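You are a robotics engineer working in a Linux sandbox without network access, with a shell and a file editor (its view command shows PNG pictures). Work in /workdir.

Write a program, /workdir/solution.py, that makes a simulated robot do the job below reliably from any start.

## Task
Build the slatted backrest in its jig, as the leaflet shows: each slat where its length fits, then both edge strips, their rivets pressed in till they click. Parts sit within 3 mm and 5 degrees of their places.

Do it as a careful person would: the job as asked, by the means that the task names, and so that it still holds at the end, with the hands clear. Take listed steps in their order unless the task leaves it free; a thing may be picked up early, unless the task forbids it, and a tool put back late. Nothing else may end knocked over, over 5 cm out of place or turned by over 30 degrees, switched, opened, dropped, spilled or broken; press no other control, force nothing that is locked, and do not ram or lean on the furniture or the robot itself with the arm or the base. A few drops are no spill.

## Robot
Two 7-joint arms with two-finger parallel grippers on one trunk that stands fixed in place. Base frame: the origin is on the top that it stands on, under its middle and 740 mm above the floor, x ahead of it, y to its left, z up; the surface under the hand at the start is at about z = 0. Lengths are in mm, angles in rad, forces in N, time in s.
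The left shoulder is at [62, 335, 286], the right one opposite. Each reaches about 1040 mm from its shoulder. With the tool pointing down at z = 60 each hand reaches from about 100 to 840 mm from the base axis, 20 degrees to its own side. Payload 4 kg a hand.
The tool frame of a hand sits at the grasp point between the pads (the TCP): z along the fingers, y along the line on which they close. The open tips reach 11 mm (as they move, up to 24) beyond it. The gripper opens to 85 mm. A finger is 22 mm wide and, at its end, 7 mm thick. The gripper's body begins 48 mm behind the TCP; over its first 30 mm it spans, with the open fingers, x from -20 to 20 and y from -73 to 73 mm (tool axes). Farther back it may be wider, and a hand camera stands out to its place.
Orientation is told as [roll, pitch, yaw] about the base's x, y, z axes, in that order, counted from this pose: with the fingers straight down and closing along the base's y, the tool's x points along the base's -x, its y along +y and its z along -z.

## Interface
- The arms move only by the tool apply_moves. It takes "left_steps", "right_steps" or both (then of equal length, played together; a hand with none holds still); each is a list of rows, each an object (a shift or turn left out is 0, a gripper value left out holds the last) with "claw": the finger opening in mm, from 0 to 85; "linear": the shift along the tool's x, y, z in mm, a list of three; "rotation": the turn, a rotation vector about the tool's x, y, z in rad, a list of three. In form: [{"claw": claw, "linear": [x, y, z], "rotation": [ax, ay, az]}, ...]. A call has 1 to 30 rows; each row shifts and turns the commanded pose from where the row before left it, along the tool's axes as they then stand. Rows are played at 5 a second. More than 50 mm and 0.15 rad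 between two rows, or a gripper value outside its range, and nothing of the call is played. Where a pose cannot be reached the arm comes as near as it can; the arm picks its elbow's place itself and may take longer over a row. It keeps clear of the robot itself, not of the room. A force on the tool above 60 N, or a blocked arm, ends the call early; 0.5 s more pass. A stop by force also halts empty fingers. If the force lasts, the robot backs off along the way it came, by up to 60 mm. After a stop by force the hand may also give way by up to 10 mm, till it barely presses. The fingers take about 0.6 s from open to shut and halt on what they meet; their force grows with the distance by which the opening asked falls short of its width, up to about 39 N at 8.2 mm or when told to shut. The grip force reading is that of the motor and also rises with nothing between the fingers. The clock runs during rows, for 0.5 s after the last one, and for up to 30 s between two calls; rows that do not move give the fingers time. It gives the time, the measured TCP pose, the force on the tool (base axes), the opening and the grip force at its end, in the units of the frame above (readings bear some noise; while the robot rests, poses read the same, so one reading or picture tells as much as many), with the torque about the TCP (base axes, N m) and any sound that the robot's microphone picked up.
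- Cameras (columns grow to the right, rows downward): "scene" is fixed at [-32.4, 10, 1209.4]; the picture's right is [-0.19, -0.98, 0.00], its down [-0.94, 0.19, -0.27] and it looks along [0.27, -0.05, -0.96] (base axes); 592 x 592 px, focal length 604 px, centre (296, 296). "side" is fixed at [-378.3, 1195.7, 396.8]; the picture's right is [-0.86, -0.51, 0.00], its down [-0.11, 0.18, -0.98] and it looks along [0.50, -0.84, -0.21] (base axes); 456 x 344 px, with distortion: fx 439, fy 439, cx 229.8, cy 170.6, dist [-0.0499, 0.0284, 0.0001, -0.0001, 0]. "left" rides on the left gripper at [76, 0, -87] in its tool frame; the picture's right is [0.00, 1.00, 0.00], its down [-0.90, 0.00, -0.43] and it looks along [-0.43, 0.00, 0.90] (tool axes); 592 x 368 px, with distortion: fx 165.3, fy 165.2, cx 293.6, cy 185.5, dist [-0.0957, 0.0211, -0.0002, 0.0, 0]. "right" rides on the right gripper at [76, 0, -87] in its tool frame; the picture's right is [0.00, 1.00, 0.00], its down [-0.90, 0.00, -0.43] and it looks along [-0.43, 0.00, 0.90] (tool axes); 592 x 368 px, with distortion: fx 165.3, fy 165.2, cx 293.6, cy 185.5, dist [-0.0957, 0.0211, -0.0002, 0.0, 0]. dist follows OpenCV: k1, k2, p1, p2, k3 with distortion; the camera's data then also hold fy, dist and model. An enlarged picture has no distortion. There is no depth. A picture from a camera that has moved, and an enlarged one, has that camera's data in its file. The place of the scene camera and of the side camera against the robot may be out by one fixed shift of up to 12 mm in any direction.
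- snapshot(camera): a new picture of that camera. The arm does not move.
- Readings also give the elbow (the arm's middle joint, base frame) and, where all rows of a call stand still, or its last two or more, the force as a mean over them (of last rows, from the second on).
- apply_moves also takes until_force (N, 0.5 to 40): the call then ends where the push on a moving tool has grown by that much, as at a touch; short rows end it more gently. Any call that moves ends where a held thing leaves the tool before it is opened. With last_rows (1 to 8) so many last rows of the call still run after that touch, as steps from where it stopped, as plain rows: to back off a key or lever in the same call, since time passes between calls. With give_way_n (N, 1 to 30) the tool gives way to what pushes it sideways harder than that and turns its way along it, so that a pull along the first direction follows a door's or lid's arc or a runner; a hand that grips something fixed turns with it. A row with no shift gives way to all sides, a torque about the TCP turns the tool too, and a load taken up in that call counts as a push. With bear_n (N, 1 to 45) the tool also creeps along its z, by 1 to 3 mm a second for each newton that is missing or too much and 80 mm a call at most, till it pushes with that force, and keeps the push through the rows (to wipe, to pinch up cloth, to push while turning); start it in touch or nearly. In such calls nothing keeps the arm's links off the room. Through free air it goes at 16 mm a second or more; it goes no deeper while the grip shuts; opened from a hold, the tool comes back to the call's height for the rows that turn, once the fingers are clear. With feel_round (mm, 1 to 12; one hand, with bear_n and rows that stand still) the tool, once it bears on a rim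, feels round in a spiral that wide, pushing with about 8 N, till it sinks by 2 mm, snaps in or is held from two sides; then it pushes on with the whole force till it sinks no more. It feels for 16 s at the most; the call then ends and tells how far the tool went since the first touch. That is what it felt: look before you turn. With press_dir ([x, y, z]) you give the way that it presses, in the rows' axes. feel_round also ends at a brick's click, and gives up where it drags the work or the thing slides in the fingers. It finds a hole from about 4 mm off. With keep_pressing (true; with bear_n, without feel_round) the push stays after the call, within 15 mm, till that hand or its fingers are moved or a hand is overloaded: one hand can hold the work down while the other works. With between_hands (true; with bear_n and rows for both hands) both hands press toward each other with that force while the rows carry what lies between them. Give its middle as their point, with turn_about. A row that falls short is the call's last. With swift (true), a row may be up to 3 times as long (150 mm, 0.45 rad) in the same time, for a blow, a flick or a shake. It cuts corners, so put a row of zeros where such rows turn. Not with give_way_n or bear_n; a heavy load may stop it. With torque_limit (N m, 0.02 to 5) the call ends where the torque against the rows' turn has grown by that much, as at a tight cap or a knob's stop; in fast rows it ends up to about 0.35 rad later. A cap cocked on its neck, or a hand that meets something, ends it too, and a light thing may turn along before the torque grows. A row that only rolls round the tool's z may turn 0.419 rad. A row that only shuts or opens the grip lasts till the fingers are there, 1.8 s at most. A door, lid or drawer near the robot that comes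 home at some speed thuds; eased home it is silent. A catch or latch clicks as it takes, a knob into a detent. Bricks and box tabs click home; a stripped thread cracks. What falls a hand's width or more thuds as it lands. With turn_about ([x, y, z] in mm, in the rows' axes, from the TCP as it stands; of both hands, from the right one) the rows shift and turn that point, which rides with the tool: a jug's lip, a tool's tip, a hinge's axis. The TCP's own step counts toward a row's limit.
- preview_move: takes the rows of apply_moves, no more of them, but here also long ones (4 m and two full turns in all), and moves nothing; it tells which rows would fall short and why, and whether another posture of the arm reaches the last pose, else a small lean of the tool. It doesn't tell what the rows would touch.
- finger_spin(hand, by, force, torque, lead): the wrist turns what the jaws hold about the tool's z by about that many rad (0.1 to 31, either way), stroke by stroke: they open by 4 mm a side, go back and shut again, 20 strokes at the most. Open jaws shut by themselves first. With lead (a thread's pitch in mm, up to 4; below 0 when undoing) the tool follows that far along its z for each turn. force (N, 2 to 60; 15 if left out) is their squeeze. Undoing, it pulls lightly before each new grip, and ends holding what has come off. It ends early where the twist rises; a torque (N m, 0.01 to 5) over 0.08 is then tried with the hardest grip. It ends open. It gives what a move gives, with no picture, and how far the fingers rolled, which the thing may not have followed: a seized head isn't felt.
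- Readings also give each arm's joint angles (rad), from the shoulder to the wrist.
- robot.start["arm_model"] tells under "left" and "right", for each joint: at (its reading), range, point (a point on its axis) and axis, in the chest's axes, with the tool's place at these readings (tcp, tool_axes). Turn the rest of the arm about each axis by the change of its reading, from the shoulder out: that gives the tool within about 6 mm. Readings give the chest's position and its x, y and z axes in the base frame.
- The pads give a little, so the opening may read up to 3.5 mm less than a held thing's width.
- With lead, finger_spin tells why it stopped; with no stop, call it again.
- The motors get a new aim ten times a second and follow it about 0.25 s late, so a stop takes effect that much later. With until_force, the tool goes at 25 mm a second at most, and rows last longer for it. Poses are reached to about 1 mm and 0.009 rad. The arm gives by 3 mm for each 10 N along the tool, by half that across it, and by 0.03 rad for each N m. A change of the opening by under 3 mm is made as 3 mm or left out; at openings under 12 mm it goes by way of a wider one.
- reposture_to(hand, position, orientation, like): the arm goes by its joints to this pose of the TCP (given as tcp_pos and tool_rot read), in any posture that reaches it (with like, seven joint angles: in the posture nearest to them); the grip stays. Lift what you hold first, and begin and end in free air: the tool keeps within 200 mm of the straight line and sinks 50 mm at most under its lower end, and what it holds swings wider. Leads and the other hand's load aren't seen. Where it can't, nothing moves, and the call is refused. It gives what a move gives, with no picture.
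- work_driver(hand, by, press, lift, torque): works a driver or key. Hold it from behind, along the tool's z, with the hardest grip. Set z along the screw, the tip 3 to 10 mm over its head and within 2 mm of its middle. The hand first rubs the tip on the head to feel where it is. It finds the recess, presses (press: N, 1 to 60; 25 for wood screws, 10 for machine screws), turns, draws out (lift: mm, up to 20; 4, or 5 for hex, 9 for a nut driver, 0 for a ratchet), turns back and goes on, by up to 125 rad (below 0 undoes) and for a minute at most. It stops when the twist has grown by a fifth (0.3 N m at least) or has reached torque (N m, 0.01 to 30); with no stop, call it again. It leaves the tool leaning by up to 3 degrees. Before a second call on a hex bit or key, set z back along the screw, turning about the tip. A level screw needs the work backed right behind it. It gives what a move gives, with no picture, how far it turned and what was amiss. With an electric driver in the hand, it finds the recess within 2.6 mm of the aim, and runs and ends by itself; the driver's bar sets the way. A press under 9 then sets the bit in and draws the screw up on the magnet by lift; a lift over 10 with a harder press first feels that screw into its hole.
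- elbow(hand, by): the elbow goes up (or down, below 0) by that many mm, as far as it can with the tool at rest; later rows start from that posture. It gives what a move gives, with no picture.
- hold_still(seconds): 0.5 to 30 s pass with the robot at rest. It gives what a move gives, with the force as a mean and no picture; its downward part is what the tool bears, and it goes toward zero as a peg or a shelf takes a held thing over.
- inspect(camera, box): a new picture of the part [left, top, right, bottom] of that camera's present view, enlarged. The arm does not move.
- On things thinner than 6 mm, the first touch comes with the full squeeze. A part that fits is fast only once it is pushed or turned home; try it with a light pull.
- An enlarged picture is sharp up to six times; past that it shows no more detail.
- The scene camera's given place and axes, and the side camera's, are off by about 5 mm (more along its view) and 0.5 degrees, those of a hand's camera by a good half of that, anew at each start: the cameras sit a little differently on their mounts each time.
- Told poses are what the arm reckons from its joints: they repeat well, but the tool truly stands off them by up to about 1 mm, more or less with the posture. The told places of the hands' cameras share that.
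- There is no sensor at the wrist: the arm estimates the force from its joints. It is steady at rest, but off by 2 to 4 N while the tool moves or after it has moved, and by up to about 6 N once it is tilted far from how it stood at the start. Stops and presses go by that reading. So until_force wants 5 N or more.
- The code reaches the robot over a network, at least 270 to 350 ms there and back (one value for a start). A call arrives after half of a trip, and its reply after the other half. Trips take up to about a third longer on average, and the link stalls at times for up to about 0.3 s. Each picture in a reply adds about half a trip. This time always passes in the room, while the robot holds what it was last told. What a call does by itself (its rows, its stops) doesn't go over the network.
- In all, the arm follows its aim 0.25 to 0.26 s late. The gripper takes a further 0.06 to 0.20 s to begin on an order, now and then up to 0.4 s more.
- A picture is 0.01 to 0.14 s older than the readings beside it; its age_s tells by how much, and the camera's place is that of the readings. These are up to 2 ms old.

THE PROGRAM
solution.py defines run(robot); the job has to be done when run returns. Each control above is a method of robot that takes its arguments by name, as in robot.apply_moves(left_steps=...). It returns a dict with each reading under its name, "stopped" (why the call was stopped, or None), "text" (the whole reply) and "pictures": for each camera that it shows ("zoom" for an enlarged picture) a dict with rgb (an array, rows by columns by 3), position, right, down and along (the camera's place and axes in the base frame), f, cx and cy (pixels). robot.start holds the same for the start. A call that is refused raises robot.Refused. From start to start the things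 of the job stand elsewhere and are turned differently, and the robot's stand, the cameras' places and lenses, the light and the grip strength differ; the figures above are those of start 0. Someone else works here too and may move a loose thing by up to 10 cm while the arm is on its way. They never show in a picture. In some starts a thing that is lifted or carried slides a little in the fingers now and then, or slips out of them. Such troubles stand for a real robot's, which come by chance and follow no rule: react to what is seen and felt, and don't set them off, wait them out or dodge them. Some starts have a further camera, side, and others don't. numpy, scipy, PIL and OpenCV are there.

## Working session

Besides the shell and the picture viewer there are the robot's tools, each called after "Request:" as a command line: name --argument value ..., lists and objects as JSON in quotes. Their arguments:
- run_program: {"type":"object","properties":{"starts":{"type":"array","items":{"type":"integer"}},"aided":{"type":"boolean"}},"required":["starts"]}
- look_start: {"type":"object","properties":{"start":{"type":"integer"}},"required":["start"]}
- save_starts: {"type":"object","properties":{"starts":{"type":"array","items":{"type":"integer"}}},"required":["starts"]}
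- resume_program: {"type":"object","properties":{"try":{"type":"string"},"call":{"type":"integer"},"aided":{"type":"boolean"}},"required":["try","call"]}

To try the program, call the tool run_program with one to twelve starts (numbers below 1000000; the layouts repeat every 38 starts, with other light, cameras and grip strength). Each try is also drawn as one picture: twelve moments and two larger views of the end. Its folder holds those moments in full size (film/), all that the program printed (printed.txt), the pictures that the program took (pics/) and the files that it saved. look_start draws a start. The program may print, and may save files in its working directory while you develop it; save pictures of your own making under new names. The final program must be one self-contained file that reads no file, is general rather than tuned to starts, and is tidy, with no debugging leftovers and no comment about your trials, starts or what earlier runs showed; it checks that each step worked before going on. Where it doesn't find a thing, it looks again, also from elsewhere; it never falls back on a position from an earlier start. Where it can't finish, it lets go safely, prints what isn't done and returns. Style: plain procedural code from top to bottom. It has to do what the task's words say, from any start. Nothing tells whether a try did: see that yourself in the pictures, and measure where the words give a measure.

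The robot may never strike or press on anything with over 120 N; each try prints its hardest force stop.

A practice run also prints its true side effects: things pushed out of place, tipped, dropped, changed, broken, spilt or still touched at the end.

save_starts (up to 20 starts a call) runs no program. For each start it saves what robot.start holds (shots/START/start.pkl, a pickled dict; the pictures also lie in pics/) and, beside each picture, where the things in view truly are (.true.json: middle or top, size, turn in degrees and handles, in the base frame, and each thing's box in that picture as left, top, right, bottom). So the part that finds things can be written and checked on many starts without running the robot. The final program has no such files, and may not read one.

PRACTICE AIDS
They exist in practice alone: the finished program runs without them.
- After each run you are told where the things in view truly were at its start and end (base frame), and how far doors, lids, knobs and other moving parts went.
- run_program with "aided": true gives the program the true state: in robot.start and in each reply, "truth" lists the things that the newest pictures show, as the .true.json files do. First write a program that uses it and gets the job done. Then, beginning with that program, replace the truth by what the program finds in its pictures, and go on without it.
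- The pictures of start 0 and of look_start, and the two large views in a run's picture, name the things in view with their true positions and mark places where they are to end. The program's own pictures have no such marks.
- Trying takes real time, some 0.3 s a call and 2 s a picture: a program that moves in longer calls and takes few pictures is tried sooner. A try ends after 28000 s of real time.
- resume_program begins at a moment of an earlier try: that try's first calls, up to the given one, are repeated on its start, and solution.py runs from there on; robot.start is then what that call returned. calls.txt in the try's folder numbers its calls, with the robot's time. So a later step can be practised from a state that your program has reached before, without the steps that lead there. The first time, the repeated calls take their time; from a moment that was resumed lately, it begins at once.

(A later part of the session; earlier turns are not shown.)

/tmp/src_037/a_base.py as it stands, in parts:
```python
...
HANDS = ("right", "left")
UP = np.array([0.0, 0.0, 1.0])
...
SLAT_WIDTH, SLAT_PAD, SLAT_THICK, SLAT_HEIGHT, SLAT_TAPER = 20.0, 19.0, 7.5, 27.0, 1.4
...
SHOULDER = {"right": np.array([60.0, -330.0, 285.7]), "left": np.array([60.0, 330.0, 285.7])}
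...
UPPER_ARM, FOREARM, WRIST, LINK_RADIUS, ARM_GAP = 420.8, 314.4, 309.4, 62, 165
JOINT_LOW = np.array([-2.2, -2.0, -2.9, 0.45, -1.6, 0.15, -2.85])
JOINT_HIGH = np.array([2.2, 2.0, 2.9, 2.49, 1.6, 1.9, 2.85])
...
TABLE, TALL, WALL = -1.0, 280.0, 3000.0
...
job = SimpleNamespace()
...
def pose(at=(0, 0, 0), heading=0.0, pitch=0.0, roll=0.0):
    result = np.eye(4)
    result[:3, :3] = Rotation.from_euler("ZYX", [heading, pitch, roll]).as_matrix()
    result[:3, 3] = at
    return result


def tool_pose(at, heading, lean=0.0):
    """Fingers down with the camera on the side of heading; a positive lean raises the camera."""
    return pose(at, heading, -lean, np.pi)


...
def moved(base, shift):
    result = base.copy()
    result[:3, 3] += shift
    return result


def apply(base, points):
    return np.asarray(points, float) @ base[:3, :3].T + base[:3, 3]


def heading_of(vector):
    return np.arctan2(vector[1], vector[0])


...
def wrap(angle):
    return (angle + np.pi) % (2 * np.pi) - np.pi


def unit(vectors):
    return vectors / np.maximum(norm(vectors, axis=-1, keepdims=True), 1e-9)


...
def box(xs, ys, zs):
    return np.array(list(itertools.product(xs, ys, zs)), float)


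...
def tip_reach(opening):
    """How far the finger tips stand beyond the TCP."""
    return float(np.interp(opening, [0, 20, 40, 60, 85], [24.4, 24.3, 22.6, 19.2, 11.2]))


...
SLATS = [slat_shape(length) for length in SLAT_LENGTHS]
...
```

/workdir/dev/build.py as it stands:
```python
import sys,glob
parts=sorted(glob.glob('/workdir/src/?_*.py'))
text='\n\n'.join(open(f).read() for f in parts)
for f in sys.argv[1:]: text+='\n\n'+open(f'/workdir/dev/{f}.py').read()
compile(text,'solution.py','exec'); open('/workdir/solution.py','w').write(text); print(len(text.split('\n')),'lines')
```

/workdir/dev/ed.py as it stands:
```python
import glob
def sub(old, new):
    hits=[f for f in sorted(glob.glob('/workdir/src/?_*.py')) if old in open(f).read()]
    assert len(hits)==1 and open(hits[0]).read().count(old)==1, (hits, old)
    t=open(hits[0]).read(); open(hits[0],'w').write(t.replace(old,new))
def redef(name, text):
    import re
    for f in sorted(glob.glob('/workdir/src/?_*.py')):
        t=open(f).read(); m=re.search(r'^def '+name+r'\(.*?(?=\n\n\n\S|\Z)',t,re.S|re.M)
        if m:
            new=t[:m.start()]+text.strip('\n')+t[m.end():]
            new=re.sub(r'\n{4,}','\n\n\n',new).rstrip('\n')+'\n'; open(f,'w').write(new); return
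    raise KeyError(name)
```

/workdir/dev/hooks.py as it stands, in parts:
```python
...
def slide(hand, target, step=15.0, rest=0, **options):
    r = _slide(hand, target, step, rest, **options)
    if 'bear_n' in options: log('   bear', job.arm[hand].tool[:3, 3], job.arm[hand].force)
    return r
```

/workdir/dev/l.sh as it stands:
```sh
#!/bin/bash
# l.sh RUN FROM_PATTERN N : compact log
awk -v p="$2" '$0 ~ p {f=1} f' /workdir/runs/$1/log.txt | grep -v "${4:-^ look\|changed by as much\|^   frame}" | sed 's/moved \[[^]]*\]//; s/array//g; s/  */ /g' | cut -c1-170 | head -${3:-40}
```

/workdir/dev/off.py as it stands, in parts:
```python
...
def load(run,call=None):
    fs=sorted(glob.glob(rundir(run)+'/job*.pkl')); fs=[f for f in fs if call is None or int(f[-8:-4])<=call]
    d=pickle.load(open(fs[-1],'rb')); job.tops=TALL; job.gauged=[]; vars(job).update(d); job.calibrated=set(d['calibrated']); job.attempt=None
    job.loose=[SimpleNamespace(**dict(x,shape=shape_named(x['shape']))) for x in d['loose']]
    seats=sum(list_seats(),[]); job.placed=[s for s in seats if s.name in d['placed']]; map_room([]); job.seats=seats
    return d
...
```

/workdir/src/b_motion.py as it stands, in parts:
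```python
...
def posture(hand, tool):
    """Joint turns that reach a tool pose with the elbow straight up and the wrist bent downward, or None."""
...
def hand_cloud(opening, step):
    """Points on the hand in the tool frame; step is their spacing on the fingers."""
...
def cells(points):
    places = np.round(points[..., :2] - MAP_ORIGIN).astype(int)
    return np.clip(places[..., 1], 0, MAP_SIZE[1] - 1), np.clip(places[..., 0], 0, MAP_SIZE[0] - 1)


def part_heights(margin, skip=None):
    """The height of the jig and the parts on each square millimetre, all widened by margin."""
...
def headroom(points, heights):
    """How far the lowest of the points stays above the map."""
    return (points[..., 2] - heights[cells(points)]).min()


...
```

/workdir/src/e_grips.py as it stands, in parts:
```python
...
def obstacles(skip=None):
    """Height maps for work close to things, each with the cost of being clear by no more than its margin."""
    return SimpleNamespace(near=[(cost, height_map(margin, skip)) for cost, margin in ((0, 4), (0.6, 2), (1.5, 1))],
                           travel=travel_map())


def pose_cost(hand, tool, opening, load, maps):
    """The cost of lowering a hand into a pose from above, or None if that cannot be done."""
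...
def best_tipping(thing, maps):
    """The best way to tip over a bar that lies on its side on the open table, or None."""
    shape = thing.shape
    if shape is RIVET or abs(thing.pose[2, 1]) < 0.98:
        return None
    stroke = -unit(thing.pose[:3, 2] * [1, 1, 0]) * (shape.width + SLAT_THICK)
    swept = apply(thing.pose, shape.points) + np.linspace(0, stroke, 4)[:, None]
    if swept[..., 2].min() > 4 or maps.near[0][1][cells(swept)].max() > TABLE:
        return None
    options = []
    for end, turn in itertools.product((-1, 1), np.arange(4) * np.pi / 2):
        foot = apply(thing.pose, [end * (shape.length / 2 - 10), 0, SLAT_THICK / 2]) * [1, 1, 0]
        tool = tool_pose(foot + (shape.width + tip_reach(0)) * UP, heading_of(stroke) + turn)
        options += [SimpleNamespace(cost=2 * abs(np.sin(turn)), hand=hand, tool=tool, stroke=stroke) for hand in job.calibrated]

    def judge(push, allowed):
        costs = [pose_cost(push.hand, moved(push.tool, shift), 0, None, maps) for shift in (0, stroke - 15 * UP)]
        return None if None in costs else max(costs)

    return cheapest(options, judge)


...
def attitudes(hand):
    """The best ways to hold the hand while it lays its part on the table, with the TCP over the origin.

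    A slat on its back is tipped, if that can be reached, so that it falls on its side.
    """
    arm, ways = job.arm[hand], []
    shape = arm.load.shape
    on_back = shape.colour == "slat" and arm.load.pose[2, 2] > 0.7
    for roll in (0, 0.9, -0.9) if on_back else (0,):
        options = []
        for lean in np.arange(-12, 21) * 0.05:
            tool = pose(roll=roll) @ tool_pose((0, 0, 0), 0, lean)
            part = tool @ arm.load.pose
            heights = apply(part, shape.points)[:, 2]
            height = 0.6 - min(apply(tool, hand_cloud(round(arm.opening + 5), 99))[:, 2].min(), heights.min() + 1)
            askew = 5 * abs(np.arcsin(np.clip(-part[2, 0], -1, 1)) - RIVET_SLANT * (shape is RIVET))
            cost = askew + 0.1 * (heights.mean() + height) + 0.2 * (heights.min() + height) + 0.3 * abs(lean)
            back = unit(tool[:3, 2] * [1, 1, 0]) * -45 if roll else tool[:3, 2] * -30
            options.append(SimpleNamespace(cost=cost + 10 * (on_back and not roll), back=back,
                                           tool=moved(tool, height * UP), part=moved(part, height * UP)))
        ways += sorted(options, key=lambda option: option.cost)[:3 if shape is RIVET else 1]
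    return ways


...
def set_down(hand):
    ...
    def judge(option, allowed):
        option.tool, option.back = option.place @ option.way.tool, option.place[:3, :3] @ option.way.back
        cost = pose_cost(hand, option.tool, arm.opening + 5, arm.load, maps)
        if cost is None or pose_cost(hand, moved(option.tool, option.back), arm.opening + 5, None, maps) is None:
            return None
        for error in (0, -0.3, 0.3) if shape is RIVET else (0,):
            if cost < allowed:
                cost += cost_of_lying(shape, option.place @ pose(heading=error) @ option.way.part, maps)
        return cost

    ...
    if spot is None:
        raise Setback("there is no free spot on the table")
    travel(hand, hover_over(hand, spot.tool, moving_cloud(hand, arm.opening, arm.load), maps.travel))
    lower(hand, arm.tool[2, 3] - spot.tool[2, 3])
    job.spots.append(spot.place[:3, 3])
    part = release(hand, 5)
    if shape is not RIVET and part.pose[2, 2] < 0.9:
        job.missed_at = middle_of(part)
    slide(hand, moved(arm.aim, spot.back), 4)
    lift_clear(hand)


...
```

Request:
resume_program --try "033_start41" --call 37

```text
start 41: the program ran to its end; ended at 500 s after 131 calls; force stops 0; side effects: none; picture: runs/038_start41/film.png
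truly, at the start (base frame, mm): back slat middle [356.0, 210.0, 14.0], turned 0.0 degrees; back slat middle [323.0, 247.0, 14.0], turned 0.0 degrees; back slat middle [310.0, 299.0, 14.0], turned 7.0 degrees; back slat middle [409.0, 360.0, 14.0], turned -3.0 degrees; back slat middle [369.0, -288.0, 14.0], turned 3.0 degrees; back slat middle [300.0, -340.0, 14.0], turned -175.0 degrees; back slat middle [357.0, -402.0, 14.0], turned 2.0 degrees; edge strip middle [398.0, 439.0, 4.0], turned -97.0 degrees; edge strip middle [490.0, -471.0, 4.0], turned 85.0 degrees; push rivet middle [234.0, -537.0, 8.0], turned 143.0 degrees; push rivet middle [124.0, -170.0, 8.0], turned -136.0 degrees; push rivet middle [154.0, -224.0, 8.0], turned -163.0 degrees; push rivet middle [461.0, -214.0, 8.0], turned -53.0 degrees; backrest frame middle [361.0, -15.0, 19.0], turned -90.0 degrees; leaflet middle [662.0, 16.0, 133.0], turned -91.0 degrees
truly, at the end (base frame, mm): back slat middle [356.0, 210.0, 14.0], turned 0.0 degrees; back slat middle [323.0, 247.0, 14.0], turned 0.0 degrees; back slat middle [310.0, 299.0, 14.0], turned 7.0 degrees; back slat middle [409.0, 360.0, 14.0], turned -3.0 degrees; back slat middle [603.0, 531.0, 10.0], turned -131.0 degrees; back slat middle [300.0, -340.0, 14.0], turned -175.0 degrees; back slat middle [357.0, -402.0, 14.0], turned 2.0 degrees; edge strip middle [398.0, 439.0, 4.0], turned -97.0 degrees; edge strip middle [490.0, -471.0, 4.0], turned 85.0 degrees; push rivet middle [234.0, -537.0, 8.0], turned 143.0 degrees; push rivet middle [124.0, -170.0, 8.0], turned -136.0 degrees; push rivet middle [154.0, -224.0, 8.0], turned -163.0 degrees; push rivet middle [461.0, -214.0, 8.0], turned -53.0 degrees; cross screwdriver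 middle [500.0, 627.0, 101.0], turned -90.0 degrees; arm pad middle [326.0, 520.0, 14.0], turned -90.0 degrees; pad plate middle [356.0, 605.0, 6.0], turned -90.0 degrees
truly, parts that move: way bar (green end pushed in: it drives in; red: o slides from -5 (shut) to 5 (open) mm: 5 at the start, 5 to 5 on the way, 5 at the end; electric cross screwdriver shaft turns from 0 (shut) to 360 (open) degrees: 0 at the start, 0 to 0 on the way, 0 at the end
ABORTED
events  clicks 0 389 s real 76 cpu
```

```bash
cd /workdir; dev/l.sh 038_start41 '==' 100 '^   frame\|^  part\|^ look\|^  plan\|misfit'
```

```text
== slat 1 pic 18 call 52 t 153.0
examined slat0 [ 594.33 -272.8 9.28 -179.66 0.54 -90.25] 0.50/0.00 cpu 7.4
 reply 194.5 ["stopped in row 8 (right hand): the force on the tool changed by as much as was asked; the commanded pose now lies on the row's line, as far along as the to
 touch True [ 490.2 -277.3 43.9] [0.3 0.5 0.8]
 bear [ 490.3 -277.3 43.8] [-1. 1.1 9.2]
 bear [ 491. -251. 43.8] [ 1.8 -4.3 7.6]
tipped [ 594.33 -272.8 9.28 -179.66 0.54 -90.25] right cost 0.0/0.0 [ 489.73 -277.17 44.4 90.34 0. 180. ] open 0 t 204.6
== slat 1 pic 23 call 71 t 204.6
examined slat0 [ 596.54 -246.66 10.99 -179.03 1.07 -91.49] 0.50/0.00 cpu 7.3
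 reply 238.0 ["stopped in row 8 (right hand): the force on the tool changed by as much as was asked; the commanded pose now lies on the row's line, as far along as the to
 touch True [ 492.4 -252.1 43.8] [ 2.1 0.2 -0.1]
 bear [ 492.6 -252.2 43.8] [1.1 0.7 7.5]
 bear [ 493.4 -225.6 43.8] [ 0.3 -4.4 8.6]
tipped [ 596.54 -246.66 10.99 -179.03 1.07 -91.49] right cost 0.0/1.5 [ 492.01 -252.18 44.4 91. 0. 180. ] open 0 t 248.4
== slat 1 pic 28 call 88 t 248.4
examined slat0 [ 595.87 -220.83 10.52 0.24 0.65 92.85] 0.50/0.00 cpu 5.3
took slat0 left cost 5.2/5.2 [ 562.19 -242.84 25.78 0.24 -31.51 180. ] open 33 width 7.6 37.7 t 300.6
set down left cost 6.2/6.2 [645. 450. 27.1 45. -31.51 180. ] open 0 [653.45 489.19 11.98 44.73 0.82 92.95] cpu 6.0 t 329.2
== slat 1 pic 33 call 118 t 329.2
examined slat0 [649.59 488.69 10.3 50.38 0. 90. ] 0.82/0.25 cpu 6.4
 reply 380.3 ["stopped in row 8 (left hand): the force on the tool changed by as much as was asked; the commanded pose now lies on the row's line, as far along as the too
 touch True [585.9 405.8 44. ] [-0.3 0.9 2.4]
 bear [586.5 405.8 43.8] [-2.1 1. 8.8]
 bear [567.6 422.6 43.9] [ 0.7 -1.3 8.7]
tipped [649.59 488.69 10.3 50.38 0. 90. ] left cost 0.0/0.0 [585.77 405.7 44.4 140.38 0. 180. ] open 0 t 390.4
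== slat 1 pic 38 call 136 t 390.4
examined slat0 [630.88 505.68 10.3 50.24 0. 90. ] 0.79/0.35 cpu 6.6
 reply 435.6 ["stopped in row 8 (left hand): the force on the tool changed by as much as was asked; the commanded pose now lies on the row's line, as far along as the too
 touch True [566.8 422.9 43.8] [0.3 2.8 1. ]
 bear [567.3 423. 43.7] [-0.9 3.6 7.5]
 bear [548. 440.5 43.8] [ 1.6 -0.7 8. ]
tipped [630.88 505.68 10.3 50.24 0. 90. ] left cost 0.0/0.0 [566.84 422.85 44.4 140.24 0. 180. ] open 0 t 445.9
== slat 1 pic 43 call 152 t 445.9
examined slat0 [611.95 523.21 10.3 50.14 0. 90. ] 0.80/0.27 cpu 6.6
 reply 490.2 ["stopped in row 8 (left hand): the force on the tool changed by as much as was asked; the commanded pose now lies on the row's line, as far along as the too
 touch True [548.1 440.6 44.1] [0. 0.5 0.6]
 bear [548.6 440.9 44. ] [-0.2 -0.2 7.1]
 bear [530.7 457.5 44.1] [ 2.7 -0.5 8.1]
tipped [611.95 523.21 10.3 50.14 0. 90. ] left cost 0.0/0.0 [547.78 440.49 44.4 140.14 0. 180. ] open 0 t 500.3
```

```bash
cd /workdir; for r in runs/02[4-9]* runs/03[0-3]*; do n=$(grep -c 'set down.*slat\|took slat.*width [0-9]\.' $r/log.txt 2>/dev/null); [ "$n" != "0" ] && echo "$r $n" && grep -A1 'took slat.*width [0-9]\.\|^examined slat' $r/log.txt | grep -v '^--\|misfit\|plan\|fit ' | cut -c1-175 | head -12; done; grep -A3 'took slat.*width [0-9]\.' runs/033_start40/log.txt | grep 'set down' | cut -c1-200
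```

```text
runs/031_start0 1
examined slat2 [ 335.2  -422.53   10.3     7.04    0.    -90.  ] 0.84/0.65 cpu 0.6
took slat2 right cost 1.7/1.7 [ 346.61 -397.97   28.32    7.04   17.19  180.  ] open 19 width 7.6 39.2 t 248.2
runs/032_start14 1
examined slat4 [ 407.43  154.42   37.3     3.16   -1.51 -179.77] 0.90/0.52 cpu 1.0
examined slat4 [ 548.96 -509.83   10.3    24.13    0.     90.  ] 0.84/0.73 cpu 0.6
took slat4 right cost 1.5/1.5 [ 567.08 -526.9    29.16   24.13    0.    180.  ] open 19 width 7.6 41.5 t 420.5
runs/033_start40 1
examined slat2 [ 415.19 -238.85   15.65  161.88   -1.54   99.76] 0.85/0.68 cpu 0.5
took slat2 right cost 2.3/2.3 [ 446.78 -226.49   30.08  -18.12    0.    180.  ] open 22 width 7.6 48.5 t 243.1
examined slat4 [328.48  -3.79  27.35  88.32  -0.89  -4.91] 0.74/0.93 cpu 0.6
examined slat4 [328.85  -3.74  27.33  88.38  -1.44  -2.26] 0.77/0.98 cpu 0.6
examined slat4 [ 328.2    -2.4    38.73   88.32   -1.77 -179.75] 0.75/0.62 cpu 1.5
examined slat4 [375.15 329.27  27.3    0.06   0.   180.  ] 0.76/0.52 cpu 1.6
examined slat6 [ 588.04  358.72   27.3  -120.18    0.    180.  ] 0.92/0.93 cpu 1.5
!!!! slat 5 it is another slat pic 92 t 552.8
runs/033_start48 2
examined slat0 [ 363.67 -286.76   10.3   176.56    0.     90.  ] 0.75/0.48 cpu 2.0
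took slat0 right cost 4.4/4.4 [ 420.34 -273.66   31.16   -3.44    0.    180.  ] open 16 width 7.2 47.9 t 153.3
examined slat0 [ 566.92 -514.51   10.3     7.22    0.     90.  ] 0.90/0.75 cpu 0.5
took slat0 right cost 1.4/1.4 [ 577.72 -536.3    29.16    7.22    0.    180.  ] open 19 width 7.6 47.4 t 214.2
runs/033_start54 2
examined slat0 [ 496.87 -135.98   14.5    67.66    2.5    77.96] 0.89/0.50 cpu 1.5
took slat0 right cost 3.0/3.0 [ 499.66 -179.97   39.18   67.66    0.    180.  ] open 23 width 7.6 42.9 t 164.9
examined slat0 [ 474.02 -563.26   10.3   158.92    0.     90.  ] 0.78/0.57 cpu 1.9
took slat0 right cost 1.4/1.4 [ 474.85 -538.95   29.16  -21.08    0.    180.  ] open 19 width 7.6 42.9 t 220.2
examined slat3 [360.72 -14.77  17.08  90.3    0.26   0.02] 1.00/1.00 cpu 0.6
set down right cost 7.0/7.0 [ 550.   -400.     33.64 -152.52   -1.36 -118.38] open 0 [ 576.04 -391.88   11.84   28.35   -1.52   37.74] cpu 3.0 t 268.3
```

```bash
cd /workdir; cat > /tmp/w4.py <<'EOF'
exec(open('/workdir/dev/off.py').read())
import collections
def P(v): return pose(v[:3],*np.radians(v[3:]))
for run,call in (('037_start41',445),('033_start40',100),('033_start48',100),('033_start42',100),('033_start50',100)):
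  load(run,call); maps=obstacles(); free=np.maximum(part_heights(20),job.room_for_links)<=TABLE
  sh=SLATS[4]
  for hand in HANDS:
    out=[]
    for name,lying,at,rolls,op in (('side',pose((0,0,10),0,0,np.pi/2),(0,-23.2,20-5.5),(-1.1,-1.2,-1.3),14),('back',pose((0,0,27),0,0,np.pi),(88,0,12),(0.9,-0.9),25)):
      for roll in rolls:
        C=collections.Counter()
        for turn in (0,np.pi):
            grip=tool_pose(at,turn)@pose((0,0,-24)); ld=SimpleNamespace(shape=sh,pose=inv(grip)@lying)
            tool=pose(roll=roll)@tool_pose((0,0,0),turn); part=tool@ld.pose; hs=apply(part,sh.points)[:,2]
            h=0.6-min(apply(tool,hand_cloud(op,99))[:,2].min(),hs.min()+1); tool0,part0=moved(tool,h*UP),moved(part,h*UP); back=unit(tool[:3,2]*[1,1,0])*-45
            spots=box(np.arange(165, 750, 30), SHOULDER[hand][1] + np.arange(-540, 541, 30), [0])
            for hd in np.arange(24)*np.pi/12:
                ok=free[cells(spots[:,None]+apply(pose(heading=hd)@part0,sh.points[::7]))].all(1)
                for spot in spots[ok]:
                    pl=pose(spot,hd); t=pl@tool0
                    if posture(hand,t) is None: C['p']+=1
                    elif headroom(apply(t,hand_cloud(op,2)),maps.near[-1][1])<=1.2: C['h']+=1
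                    elif pose_cost(hand,t,op,ld,maps) is None: C['v']+=1
                    elif pose_cost(hand,moved(t,pl[:3,:3]@back),op,None,maps) is None: C['b']+=1
                    else: C['ok']+=1
        out.append(f"{name}{roll} up{part[2,2]:.2f} gap{hs.min()+h:.0f} {dict(C)}")
    print(run,hand,*out,sep='\n   ')
EOF
python /tmp/w4.py
```

```text
037_start41
   right
   side-1.1 up0.89 gap-0 {'p': 42, 'b': 24, 'h': 128, 'ok': 4, 'v': 12}
   side-1.2 up0.93 gap2 {'p': 46, 'h': 136, 'v': 14, 'b': 6}
   side-1.3 up0.96 gap13 {'h': 120, 'b': 2, 'v': 16, 'p': 42}
   back0.9 up-0.62 gap1 {'h': 115, 'p': 34, 'b': 29, 'v': 14}
   back-0.9 up-0.62 gap1 {'p': 48, 'h': 83, 'b': 43, 'v': 10, 'ok': 12}
037_start41
   left
   side-1.1 up0.89 gap-0 {'h': 70, 'p': 96}
   side-1.2 up0.93 gap2 {'h': 68, 'p': 106}
   side-1.3 up0.96 gap13 {'h': 60, 'p': 120}
   back0.9 up-0.62 gap1 {'p': 156, 'h': 36, 'b': 4, 'v': 2}
   back-0.9 up-0.62 gap1 {'h': 64, 'v': 6, 'p': 114, 'b': 2}
033_start40
   right
   side-1.1 up0.89 gap-0 {'p': 144, 'b': 4, 'h': 106, 'v': 4}
   side-1.2 up0.93 gap2 {'p': 140, 'v': 3, 'b': 4, 'h': 115}
   side-1.3 up0.96 gap13 {'p': 130, 'h': 114, 'v': 7, 'b': 4, 'ok': 1}
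   back0.9 up-0.62 gap1 {'h': 88, 'v': 33, 'p': 102, 'b': 5}
   back-0.9 up-0.62 gap1 {'p': 142, 'b': 6, 'h': 73, 'v': 9, 'ok': 4}
033_start40
   left
   side-1.1 up0.89 gap-0 {'h': 50, 'v': 14, 'p': 268}
   side-1.2 up0.93 gap2 {'h': 41, 'v': 9, 'p': 260}
   side-1.3 up0.96 gap13 {'h': 37, 'v': 9, 'p': 260}
   back0.9 up-0.62 gap1 {'h': 51, 'p': 318, 'b': 1, 'v': 2}
   back-0.9 up-0.62 gap1 {'h': 87, 'v': 30, 'p': 242, 'ok': 2, 'b': 3}
033_start48
   right
   side-1.1 up0.89 gap-0 {'p': 58, 'v': 4, 'b': 26, 'h': 78}
   side-1.2 up0.93 gap2 {'p': 46, 'h': 84, 'v': 2, 'b': 6}
   side-1.3 up0.96 gap13 {'p': 38, 'h': 84, 'b': 4}
   back0.9 up-0.62 gap1 {'h': 90, 'p': 46, 'b': 17, 'v': 1}
   back-0.9 up-0.62 gap1 {'p': 30, 'b': 22, 'h': 84, 'ok': 10}
033_start48
   left
   side-1.1 up0.89 gap-0 {'h': 25, 'p': 84, 'v': 1}
   side-1.2 up0.93 gap2 {'h': 21, 'p': 80, 'v': 1}
   side-1.3 up0.96 gap13 {'h': 20, 'p': 94}
   back0.9 up-0.62 gap1 {'h': 30, 'p': 98, 'b': 4}
   back-0.9 up-0.62 gap1 {'h': 70, 'v': 2, 'p': 64}
033_start42
   right
   side-1.1 up0.89 gap-0 {'p': 236, 'v': 56, 'h': 110, 'b': 18, 'ok': 6}
   side-1.2 up0.93 gap2 {'p': 244, 'h': 135, 'v': 35, 'b': 4}
   side-1.3 up0.96 gap13 {'p': 262, 'v': 34, 'h': 117, 'b': 3, 'ok': 2}
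   back0.9 up-0.62 gap1 {'h': 120, 'p': 254, 'v': 33, 'b': 25, 'ok': 2}
   back-0.9 up-0.62 gap1 {'p': 262, 'h': 101, 'b': 64, 'ok': 4, 'v': 27}
033_start42
   left
   side-1.1 up0.89 gap-0 {'h': 70, 'v': 21, 'p': 174, 'b': 1}
   side-1.2 up0.93 gap2 {'h': 63, 'v': 18, 'p': 170, 'b': 1}
   side-1.3 up0.96 gap13 {'h': 62, 'v': 12, 'p': 180}
   back0.9 up-0.62 gap1 {'h': 60, 'v': 8, 'p': 196, 'b': 14, 'ok': 2}
   back-0.9 up-0.62 gap1 {'v': 28, 'h': 88, 'p': 172, 'ok': 2, 'b': 2}
033_start50
   right
   side-1.1 up0.89 gap-0 {'p': 180, 'h': 52, 'b': 8, 'ok': 18, 'v': 10}
   side-1.2 up0.93 gap2 {'p': 198, 'h': 57, 'b': 6, 'ok': 10, 'v': 7}
   side-1.3 up0.96 gap13 {'p': 234, 'h': 47, 'b': 12, 'v': 12, 'ok': 11}
   back0.9 up-0.62 gap1 {'h': 51, 'p': 211, 'b': 30, 'ok': 49, 'v': 9}
   back-0.9 up-0.62 gap1 {'p': 250, 'b': 4, 'v': 19, 'h': 41, 'ok': 2}
033_start50
   left
   side-1.1 up0.89 gap-0 {'v': 64, 'h': 116, 'p': 592, 'ok': 32, 'b': 14}
   side-1.2 up0.93 gap2 {'v': 48, 'h': 135, 'p': 616, 'b': 10, 'ok': 15}
   side-1.3 up0.96 gap13 {'h': 131, 'v': 28, 'p': 652, 'b': 9, 'ok': 16}
   back0.9 up-0.62 gap1 {'v': 79, 'b': 19, 'ok': 33, 'p': 602, 'h': 111}
   back-0.9 up-0.62 gap1 {'v': 51, 'h': 145, 'p': 606, 'b': 40, 'ok': 16}
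```

```bash
cd /workdir; cat > /tmp/w5.py <<'EOF'
exec(open('/workdir/dev/off.py').read())
import collections
if sys.argv[1]=='neg':
  def posture(hand, tool):
    wrist = tool[:3, 3] - WRIST * tool[:3, 2] - SHOULDER[hand]
    cosine = (wrist @ wrist - UPPER_ARM ** 2 - FOREARM ** 2) / (2 * UPPER_ARM * FOREARM)
    if abs(cosine) >= 1: return None
    bend, azimuth = np.arccos(cosine), heading_of(wrist)
    lift = np.arctan2(norm(wrist[:2]), wrist[2]) - np.arctan2(FOREARM * np.sin(bend), UPPER_ARM + FOREARM * cosine)
    turn = pose(heading=azimuth, pitch=lift + bend)[:3, :3].T @ tool[:3, :3] * [-1, -1, 1]
    twist, flex, spin = heading_of(turn[:, 2]), np.arccos(np.clip(turn[2, 2], -1, 1)), np.arctan2(turn[2, 1], -turn[2, 0])
    if abs(twist)>1.6: twist,spin=wrap(twist+np.pi),wrap(spin+np.pi)
    joints = np.array([azimuth, lift, 0, bend, twist, flex, spin])
    ok=(JOINT_LOW < joints).all() and (joints < JOINT_HIGH).all()
    if abs(heading_of(turn[:,2]))>1.6: joints[5]*=-1
    return joints if ok else None
for run,call in (('037_start41',445),('033_start40',100),('033_start48',100),('033_start42',100),('033_start44',100),('033_start50',100)):
  load(run,call); maps=obstacles(); free=np.maximum(part_heights(20),job.room_for_links)<=TABLE
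  sh=SLATS[4]
  for hand in HANDS:
    out=[]
    for name,lying,at,rolls,op in (('side',pose((0,0,10),0,0,np.pi/2),(0,-23.2,20-5.5),(-1.1,),14),('back',pose((0,0,27),0,0,np.pi),(88,0,12),(0.8,-0.8),25)):
      for roll in rolls:
        C=collections.Counter()
        for turn in (0,):
            grip=tool_pose(at,turn)@pose((0,0,-24)); ld=SimpleNamespace(shape=sh,pose=inv(grip)@lying)
            tool=pose(roll=roll)@tool_pose((0,0,0),turn); part=tool@ld.pose; hs=apply(part,sh.points)[:,2]
            h=0.6-min(apply(tool,hand_cloud(op,99))[:,2].min(),hs.min()+1); tool0,part0=moved(tool,h*UP),moved(part,h*UP); back=tool[:3,2]*-25
            spots=box(np.arange(165, 750, 30), SHOULDER[hand][1] + np.arange(-540, 541, 30), [0])
            for hd in np.arange(24)*np.pi/12:
                ok=free[cells(spots[:,None]+apply(pose(heading=hd)@part0,sh.points[::7]))].all(1)
                for spot in spots[ok]:
                    pl=pose(spot,hd); t=pl@tool0
                    if posture(hand,t) is None: C['p']+=1
                    elif headroom(apply(t,hand_cloud(op,2)),maps.near[-1][1])<=1.2: C['h']+=1
                    elif pose_cost(hand,t,op,ld,maps) is None: C['v']+=1
                    elif pose_cost(hand,moved(t,pl[:3,:3]@back),op,None,maps) is None: C['b']+=1
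                    else: C['ok']+=1
        out.append(f"{name}{roll} ok {C['ok']} (p{C['p']} h{C['h']} v{C['v']} b{C['b']})")
    print(run,hand,*out,sep=' | ')
EOF
python /tmp/w5.py pos > /tmp/o1 & python /tmp/w5.py neg > /tmp/o2; wait; cat /tmp/o1; echo; cat /tmp/o2
```

```text
037_start41 | right | side-1.1 ok 9 (p21 h64 v6 b5) | back0.8 ok 16 (p19 h48 v3 b4) | back-0.8 ok 30 (p18 h34 v4 b2)
037_start41 | left | side-1.1 ok 0 (p48 h35 v0 b0) | back0.8 ok 1 (p78 h15 v2 b0) | back-0.8 ok 1 (p51 h32 v4 b0)
033_start40 | right | side-1.1 ok 1 (p72 h53 v2 b1) | back0.8 ok 2 (p51 h43 v13 b4) | back-0.8 ok 5 (p74 h33 v4 b0)
033_start40 | left | side-1.1 ok 0 (p134 h24 v8 b0) | back0.8 ok 1 (p155 h25 v3 b1) | back-0.8 ok 5 (p108 h52 v17 b1)
033_start48 | right | side-1.1 ok 9 (p29 h39 v2 b4) | back0.8 ok 13 (p24 h32 v1 b0) | back-0.8 ok 18 (p16 h39 v1 b0)
033_start48 | left | side-1.1 ok 0 (p42 h13 v0 b0) | back0.8 ok 4 (p46 h13 v1 b0) | back-0.8 ok 0 (p24 h37 v1 b0)
033_start42 | right | side-1.1 ok 6 (p118 h54 v29 b6) | back0.8 ok 14 (p119 h70 v11 b2) | back-0.8 ok 40 (p127 h44 v5 b8)
033_start42 | left | side-1.1 ok 1 (p87 h33 v12 b0) | back0.8 ok 11 (p95 h29 v2 b0) | back-0.8 ok 2 (p77 h42 v15 b1)
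033_start44 | right | side-1.1 ok 20 (p166 h64 v18 b10) | back0.8 ok 18 (p181 h56 v7 b2) | back-0.8 ok 41 (p136 h69 v17 b7)
033_start44 | left | side-1.1 ok 0 (p125 h85 v21 b0) | back0.8 ok 0 (p148 h72 v17 b0) | back-0.8 ok 9 (p79 h90 v47 b1)
033_start50 | right | side-1.1 ok 13 (p90 h26 v5 b0) | back0.8 ok 37 (p97 h24 v12 b1) | back-0.8 ok 4 (p123 h26 v5 b4)
033_start50 | left | side-1.1 ok 22 (p296 h57 v33 b1) | back0.8 ok 28 (p275 h73 v31 b10) | back-0.8 ok 47 (p287 h61 v24 b4)

037_start41 | right | side-1.1 ok 12 (p16 h65 v7 b5) | back0.8 ok 20 (p13 h49 v4 b4) | back-0.8 ok 35 (p13 h34 v4 b2)
037_start41 | left | side-1.1 ok 0 (p25 h57 v1 b0) | back0.8 ok 11 (p44 h20 v21 b0) | back-0.8 ok 1 (p37 h46 v4 b0)
033_start40 | right | side-1.1 ok 17 (p49 h56 v6 b1) | back0.8 ok 14 (p35 h46 v14 b4) | back-0.8 ok 27 (p47 h37 v5 b0)
033_start40 | left | side-1.1 ok 11 (p72 h65 v17 b1) | back0.8 ok 28 (p83 h39 v34 b1) | back-0.8 ok 11 (p63 h89 v18 b2)
033_start48 | right | side-1.1 ok 9 (p26 h42 v2 b4) | back0.8 ok 19 (p15 h34 v2 b0) | back-0.8 ok 20 (p13 h39 v2 b0)
033_start48 | left | side-1.1 ok 0 (p25 h30 v0 b0) | back0.8 ok 6 (p26 h23 v9 b0) | back-0.8 ok 0 (p17 h44 v1 b0)
033_start42 | right | side-1.1 ok 32 (p77 h59 v36 b9) | back0.8 ok 59 (p64 h75 v13 b5) | back-0.8 ok 86 (p68 h51 v7 b12)
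033_start42 | left | side-1.1 ok 4 (p43 h69 v17 b0) | back0.8 ok 25 (p48 h39 v25 b0) | back-0.8 ok 4 (p51 h66 v15 b1)
033_start44 | right | side-1.1 ok 70 (p100 h72 v20 b16) | back0.8 ok 83 (p102 h65 v8 b6) | back-0.8 ok 98 (p65 h81 v17 b9)
033_start44 | left | side-1.1 ok 0 (p68 h136 v27 b0) | back0.8 ok 15 (p84 h85 v52 b1) | back-0.8 ok 10 (p52 h116 v47 b1)
033_start50 | right | side-1.1 ok 30 (p54 h45 v5 b0) | back0.8 ok 72 (p41 h40 v16 b2) | back-0.8 ok 15 (p106 h32 v5 b4)
033_start50 | left | side-1.1 ok 69 (p158 h120 v56 b6) | back0.8 ok 115 (p134 h99 v59 b10) | back-0.8 ok 88 (p155 h127 v47 b6)
```

```bash
cd /workdir; cat > /tmp/e4.py <<'EOF'
exec(open('/workdir/dev/ed.py').read())
sub('''    stroke = -unit(thing.pose[:3, 2] * [1, 1, 0]) * (shape.width + SLAT_THICK)
''','''    stroke = -unit(thing.pose[:3, 2] * [1, 1, 0]) * (shape.width + SLAT_THICK)
''')
sub('''    for end, turn in itertools.product((-1, 1), np.arange(4) * np.pi / 2):
        foot = apply(thing.pose, [end * (shape.length / 2 - 10), 0, SLAT_THICK / 2]) * [1, 1, 0]
        tool = tool_pose(foot + (shape.width + tip_reach(0)) * UP, heading_of(stroke) + turn)
        options += [SimpleNamespace(cost=2 * abs(np.sin(turn)), hand=hand, tool=tool, stroke=stroke) for hand in job.calibrated]
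''','''    for end, side in itertools.product((-1, 1), repeat=2):
        # The tips trail a little and so bear on the front edge alone; flat on top they would only drag the bar.
        corner = apply(thing.pose, [end * (shape.length / 2 - 10), 0, 0]) * [1, 1, 0] + shape.width * UP
        tool = tool_pose(corner, heading_of(side * stroke), -0.33 * side) @ pose((-2 * side, 0, -tip_reach(0)))
        options += [SimpleNamespace(cost=0, hand=hand, tool=tool, stroke=stroke) for hand in job.calibrated]
''')
sub('''for shift in (0, stroke - 15 * UP)]''','''for shift in (0, stroke - 12 * UP)]''')
sub('''    for roll in (0, 0.9, -0.9) if on_back else (0,):''','''    for roll in (0, 0.8, -0.8) if on_back else (0,):''')
sub('''            back = unit(tool[:3, 2] * [1, 1, 0]) * -45 if roll else tool[:3, 2] * -30
            options.append(SimpleNamespace(cost=cost + 10 * (on_back and not roll), back=back,
                                           tool=moved(tool, height * UP), part=moved(part, height * UP)))
''','''            options.append(SimpleNamespace(cost=cost + 10 * (on_back and not roll),
                                           tool=moved(tool, height * UP), part=moved(part, height * UP)))
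''')
sub('''        option.tool, option.back = option.place @ option.way.tool, option.place[:3, :3] @ option.way.back
''','''        option.tool = option.place @ option.way.tool
''')
sub('''pose_cost(hand, moved(option.tool, option.back), arm.opening + 5, None, maps)''','''pose_cost(hand, option.tool @ pose(-28 * UP), arm.opening + 5, None, maps)''')
sub('''    slide(hand, moved(arm.aim, spot.back), 4)
''','''    slide(hand, arm.aim @ pose(-28 * UP), 4)
''')
EOF
python /tmp/e4.py; python dev/build.py hooks _state x8
```

```text
2151 lines
```

Request:
resume_program --try "033_start41" --call 37

```text
start 41: the program ran to its end; ended at 1128 s after 466 calls; force stops 0; side effects: none; picture: runs/039_start41/film.png
truly, at the start (base frame, mm): back slat middle [356.0, 210.0, 14.0], turned 0.0 degrees; back slat middle [323.0, 247.0, 14.0], turned 0.0 degrees; back slat middle [310.0, 299.0, 14.0], turned 7.0 degrees; back slat middle [409.0, 360.0, 14.0], turned -3.0 degrees; back slat middle [369.0, -288.0, 14.0], turned 3.0 degrees; back slat middle [300.0, -340.0, 14.0], turned -175.0 degrees; back slat middle [357.0, -402.0, 14.0], turned 2.0 degrees; edge strip middle [398.0, 439.0, 4.0], turned -97.0 degrees; edge strip middle [490.0, -471.0, 4.0], turned 85.0 degrees; push rivet middle [234.0, -537.0, 8.0], turned 143.0 degrees; push rivet middle [124.0, -170.0, 8.0], turned -136.0 degrees; push rivet middle [154.0, -224.0, 8.0], turned -163.0 degrees; push rivet middle [461.0, -214.0, 8.0], turned -53.0 degrees; backrest frame middle [361.0, -15.0, 19.0], turned -90.0 degrees; leaflet middle [662.0, 16.0, 133.0], turned -91.0 degrees
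truly, at the end (base frame, mm): back slat middle [362.0, -15.0, 30.0], turned 90.0 degrees; back slat middle [323.0, 247.0, 14.0], turned 0.0 degrees; back slat middle [418.0, -15.0, 30.0], turned -90.0 degrees; back slat middle [409.0, 360.0, 14.0], turned -3.0 degrees; back slat middle [446.0, -15.0, 30.0], turned -90.0 degrees; back slat middle [300.0, -340.0, 14.0], turned -175.0 degrees; back slat middle [390.0, -15.0, 30.0], turned -90.0 degrees; edge strip middle [398.0, 439.0, 4.0], turned -97.0 degrees; edge strip middle [490.0, -471.0, 4.0], turned 85.0 degrees; push rivet middle [234.0, -537.0, 8.0], turned 143.0 degrees; push rivet middle [124.0, -170.0, 8.0], turned -136.0 degrees; push rivet middle [154.0, -224.0, 8.0], turned -163.0 degrees; push rivet middle [461.0, -214.0, 8.0], turned -53.0 degrees; backrest frame middle [362.0, -15.0, 19.0], turned -90.0 degrees; leaflet middle [662.0, 16.0, 133.0], turned -91.0 degrees; arm pad middle [326.0, 520.0, 14.0], turned -90.0 degrees
slat 2 laid [ 594.58 -280.29   11.9     1.11    0.24   93.89]
reverse True
slat 4 laid [139.07  13.47   9.98 105.44   0.4   90.52]
reverse True
ABORTED
events slat 1: does not lie where it was seen clicks 0 1000 s real 151 cpu
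```

```bash
cd /workdir; dev/l.sh 039_start41 '==' 130 '^   frame\|^  part\|^ look\|^  plan\|misfit\|changed by\|^    fit'
```

```text
== slat 1 pic 18 call 52 t 151.2
examined slat0 [ 592.6 -276.84 9.95 0.28 0.13 89.76] 0.50/0.00 cpu 8.1
 touch False [ 488.7 -271.4 42.6] [-0.6 1.8 3.5]
!! tip_over Setback: the part does not lie where it was seen pic 23 t 202.0
!!!! slat 1 the part does not lie where it was seen pic 23 t 202.0
== slat 1 pic 23 call 71 t 203.3
examined slat0 [ 594.72 -277.25 9.04 0.38 0.35 90.16] 0.50/0.00 cpu 7.9
 touch True [ 490.8 -272. 42.5] [ 1.6 -0.5 0.3]
 bear [ 490.7 -272.1 42.4] [0.4 1.8 8.4]
 bear [ 491.1 -252. 30.2] [-1.6 -3.6 9.2]
tipped [ 594.72 -277.25 9.04 0.38 0.35 90.16] right cost 0.0/0.0 [ 490.06 -271.93 43.73 -89.62 -18.91 180. ] open 0 t 265.6
== slat 1 pic 28 call 90 t 265.6
took slat0 right cost 1.2/1.2 [ 595.2 -268.34 45.12 2.19 0. 180. ] open 25 width 20.1 37.7 t 290.6
 touch True [446.5 -15.9 60.5] [1.7 0.5 0.5]
took slat1 right cost 0.9/1.2 [ 302.75 299.64 35.58 -172.81 0. 180. ] open 44 width 19.8 37.6 t 336.8
set down right cost 5.0/5.0 [ 585. -300. 31.35 180. 0. 134.16] open 0 [ 593.54 -274.64 6.83 0.17 0.11 45.66] cpu 4.1 t 364.8
examined slat1 [ 594.58 -280.29 11.9 1.11 0.24 93.89] 0.50/0.00 cpu 5.3
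 touch True [ 595.6 -313.4 42.7] [1.4 0.9 0.8]
 bear [ 596.1 -313. 42.3] [ 1.1 -1.5 7. ]
 bear [ 597.7 -331.1 27.4] [1.3 4.3 9.7]
tipped [ 595.09 -307.23 10.07 1.11 0.24 -86.11] right cost 0.0/0.0 [ 595.21 -313.24 43.73 91.09 -18.91 180. ] open 0 t 418.6
== slat 2 pic 47 call 165 t 418.6
examined slat1 [ 593.98 -307.39 27.3 1.05 0. 180. ] 0.84/0.07 cpu 6.2
took slat1 right cost 2.0/2.0 [ 518.69 -308.78 27.45 1.05 0. 180. ] open 44 width 19.8 37.5 t 461.5
set down right cost 4.1/4.1 [ 525. -300. 31.66 4.12 3.99 -134.02] open 0 [ 599.62 -294.27 26.63 3.99 4.01 -133.99] cpu 2.2 t 477.7
== slat 2 pic 52 call 191 t 477.7
examined slat1 [ 596.65 -269.39 25.69 8.93 1.99 179.63] 0.85/0.04 cpu 6.1
took slat1 right cost 2.0/2.0 [ 521.9 -281.21 28.47 8.93 0. 180. ] open 44 width 19.8 37.3 t 519.3
set down right cost 5.1/5.1 [ 675. -300. 31.23 177.94 2. 134.13] open 0 [ 599.36 -295. 26.61 176.39 3.28 133.78] cpu 3.1 t 539.8
== slat 2 pic 57 call 219 t 539.8
examined slat1 [ 604.71 -304.49 9.14 -170.64 0.45 86.91] 0.50/0.00 cpu 7.5
 touch True [ 498.1 -328.4 42.5] [ 1.4 -1.1 2.1]
 bear [ 498.1 -328.3 42.4] [ 0.7 -2.1 8.1]
 bear [ 501.7 -348.6 29.7] [2.8 0.9 6.4]
tipped [ 604.71 -304.49 9.14 -170.64 0.45 86.91] right cost 0.0/0.0 [ 497.75 -328.22 43.73 99.39 -18.91 180. ] open 0 t 596.0
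== slat 2 pic 62 call 239 t 596.0
took slat1 right cost 0.2/0.2 [ 618.12 -312.8 45.21 7.1 0. 180. ] open 33 width 20.1 37.7 t 618.6
 touch True [419.1 -3.4 61.7] [0.6 0.6 2. ]
took slat2 right cost 0.9/1.1 [ 365.84 -403.12 35.58 1.21 0. 180. ] open 44 width 19.8 37.3 t 664.3
set down right cost 3.1/3.6 [ 585. -360. 31.35 -150. 0. 134.16] open 0 [ 579.67 -333.56 7.07 -149.81 0. -45.72] cpu 2.9 t 684.5
== slat 3 pic 76 call 295 t 684.5
examined slat2 [ 582.52 -338.11 8.9 30.24 -0.2 90.8 ] 0.50/0.00 cpu 6.2
 touch True [ 481.3 -390.6 42.7] [-0.4 -0.5 -0.2]
 bear [ 482.2 -391.3 42.5] [-2.4 0.8 7.9]
 bear [ 471.6 -372.9 30.2] [ 1.6 -2.2 8.2]
tipped [ 582.52 -338.11 8.9 30.24 -0.2 90.8 ] right cost 0.0/0.0 [ 480.86 -390.42 43.73 -59.75 -18.91 180. ] open 0 t 731.4
== slat 3 pic 81 call 313 t 731.4
took slat2 right cost 0.2/0.2 [ 588.5 -324.04 45.2 31.92 0. 180. ] open 33 width 20.1 37.7 t 758.4
 touch True [391.7 -3. 64.3] [-0.3 1.1 0.6]
 touch True [391.2 -3.6 61.7] [0.8 2.1 0.7]
took slat3 right cost 1.9/1.9 [ 366.7 210.72 44.08 -179.99 0. -180. ] open 31 width 20.1 37.4 t 811.7
set down right cost 3.3/3.3 [165. 30. 37.27 -75. 0. 134.16] open 0 [136.52 13.07 6.14 -74.98 -0.06 -45.89] cpu 2.8 t 836.4
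examined slat3 [139.07 13.47 9.98 105.44 0.4 90.52] 0.50/0.00 cpu 6.8
 touch True [170.4 22. 42.9] [ 0.6 2.2 -0.7]
 bear [170.4 21.8 42.7] [1.5 4.7 8. ]
 bear [189.4 26.9 27.5] [-0.6 0.2 7.8]
tipped [165.09 20.66 9.74 105.44 0.4 -89.48] left cost 0.0/0.0 [170.89 22.26 43.73 15.44 18.91 180. ] open 0 t 901.6
== slat 4 pic 104 call 401 t 901.6
examined slat3 [166.67 21.24 27.3 104.9 0. 180. ] 0.87/0.07 cpu 6.0
took slat3 right cost 2.0/2.0 [145.47 100.93 27.45 104.9 0. 180. ] open 44 width 19.8 37.3 t 951.8
set down right cost 5.4/5.4 [ 435. -390. 32.38 -169.12 -3.99 -134.02] open 0 [ 515.9 -375.14 30.51 -169.17 -2.98 -133.82] cpu 1.8 t 969.9
== slat 4 pic 109 call 426 t 969.9
examined slat3 [ 517.82 -405.83 25.78 5.82 -1.81 179.67] 0.87/0.22 cpu 5.9
took slat3 right cost 2.0/2.0 [ 600.2 -397.49 28.54 5.82 0. 180. ] open 44 width 19.8 38.0 t 1009.3
set down right cost 4.7/4.7 [ 495. -390. 31.23 177.94 -2. -134.13] open 0 [ 577.75 -395.43 25.3 176.41 -3.15 -134.38] cpu 1.8 t 1028.5
== slat 4 pic 114 call 449 t 1028.5
examined slat3 [ 577.88 -376.98 10.3 4.29 0.18 92.56] 0.50/0.00 cpu 6.5
 touch True [ 458.9 -379.7 42.2] [ 0.3 -0.6 1.3]
 bear [ 459.2 -380.3 42.2] [-0.5 1.2 7.2]
 bear [ 458. -359.2 30.5] [-0.2 -3.2 7.3]
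tipped [ 577.88 -376.98 10.3 4.29 0.18 92.56] right cost 0.0/0.0 [ 458.81 -379.89 43.73 -85.71 -18.91 180. ] open 0 t 1079.3
== slat 4 pic 119 call 467 t 1079.3
took slat3 right cost 0.2/0.2 [ 589.43 -366.25 45.19 5.69 0. 180. ] open 33 width 20.1 37.7 t 1101.3
 touch True [362.9 -3.2 61.8] [1.2 0.5 2.5]
```

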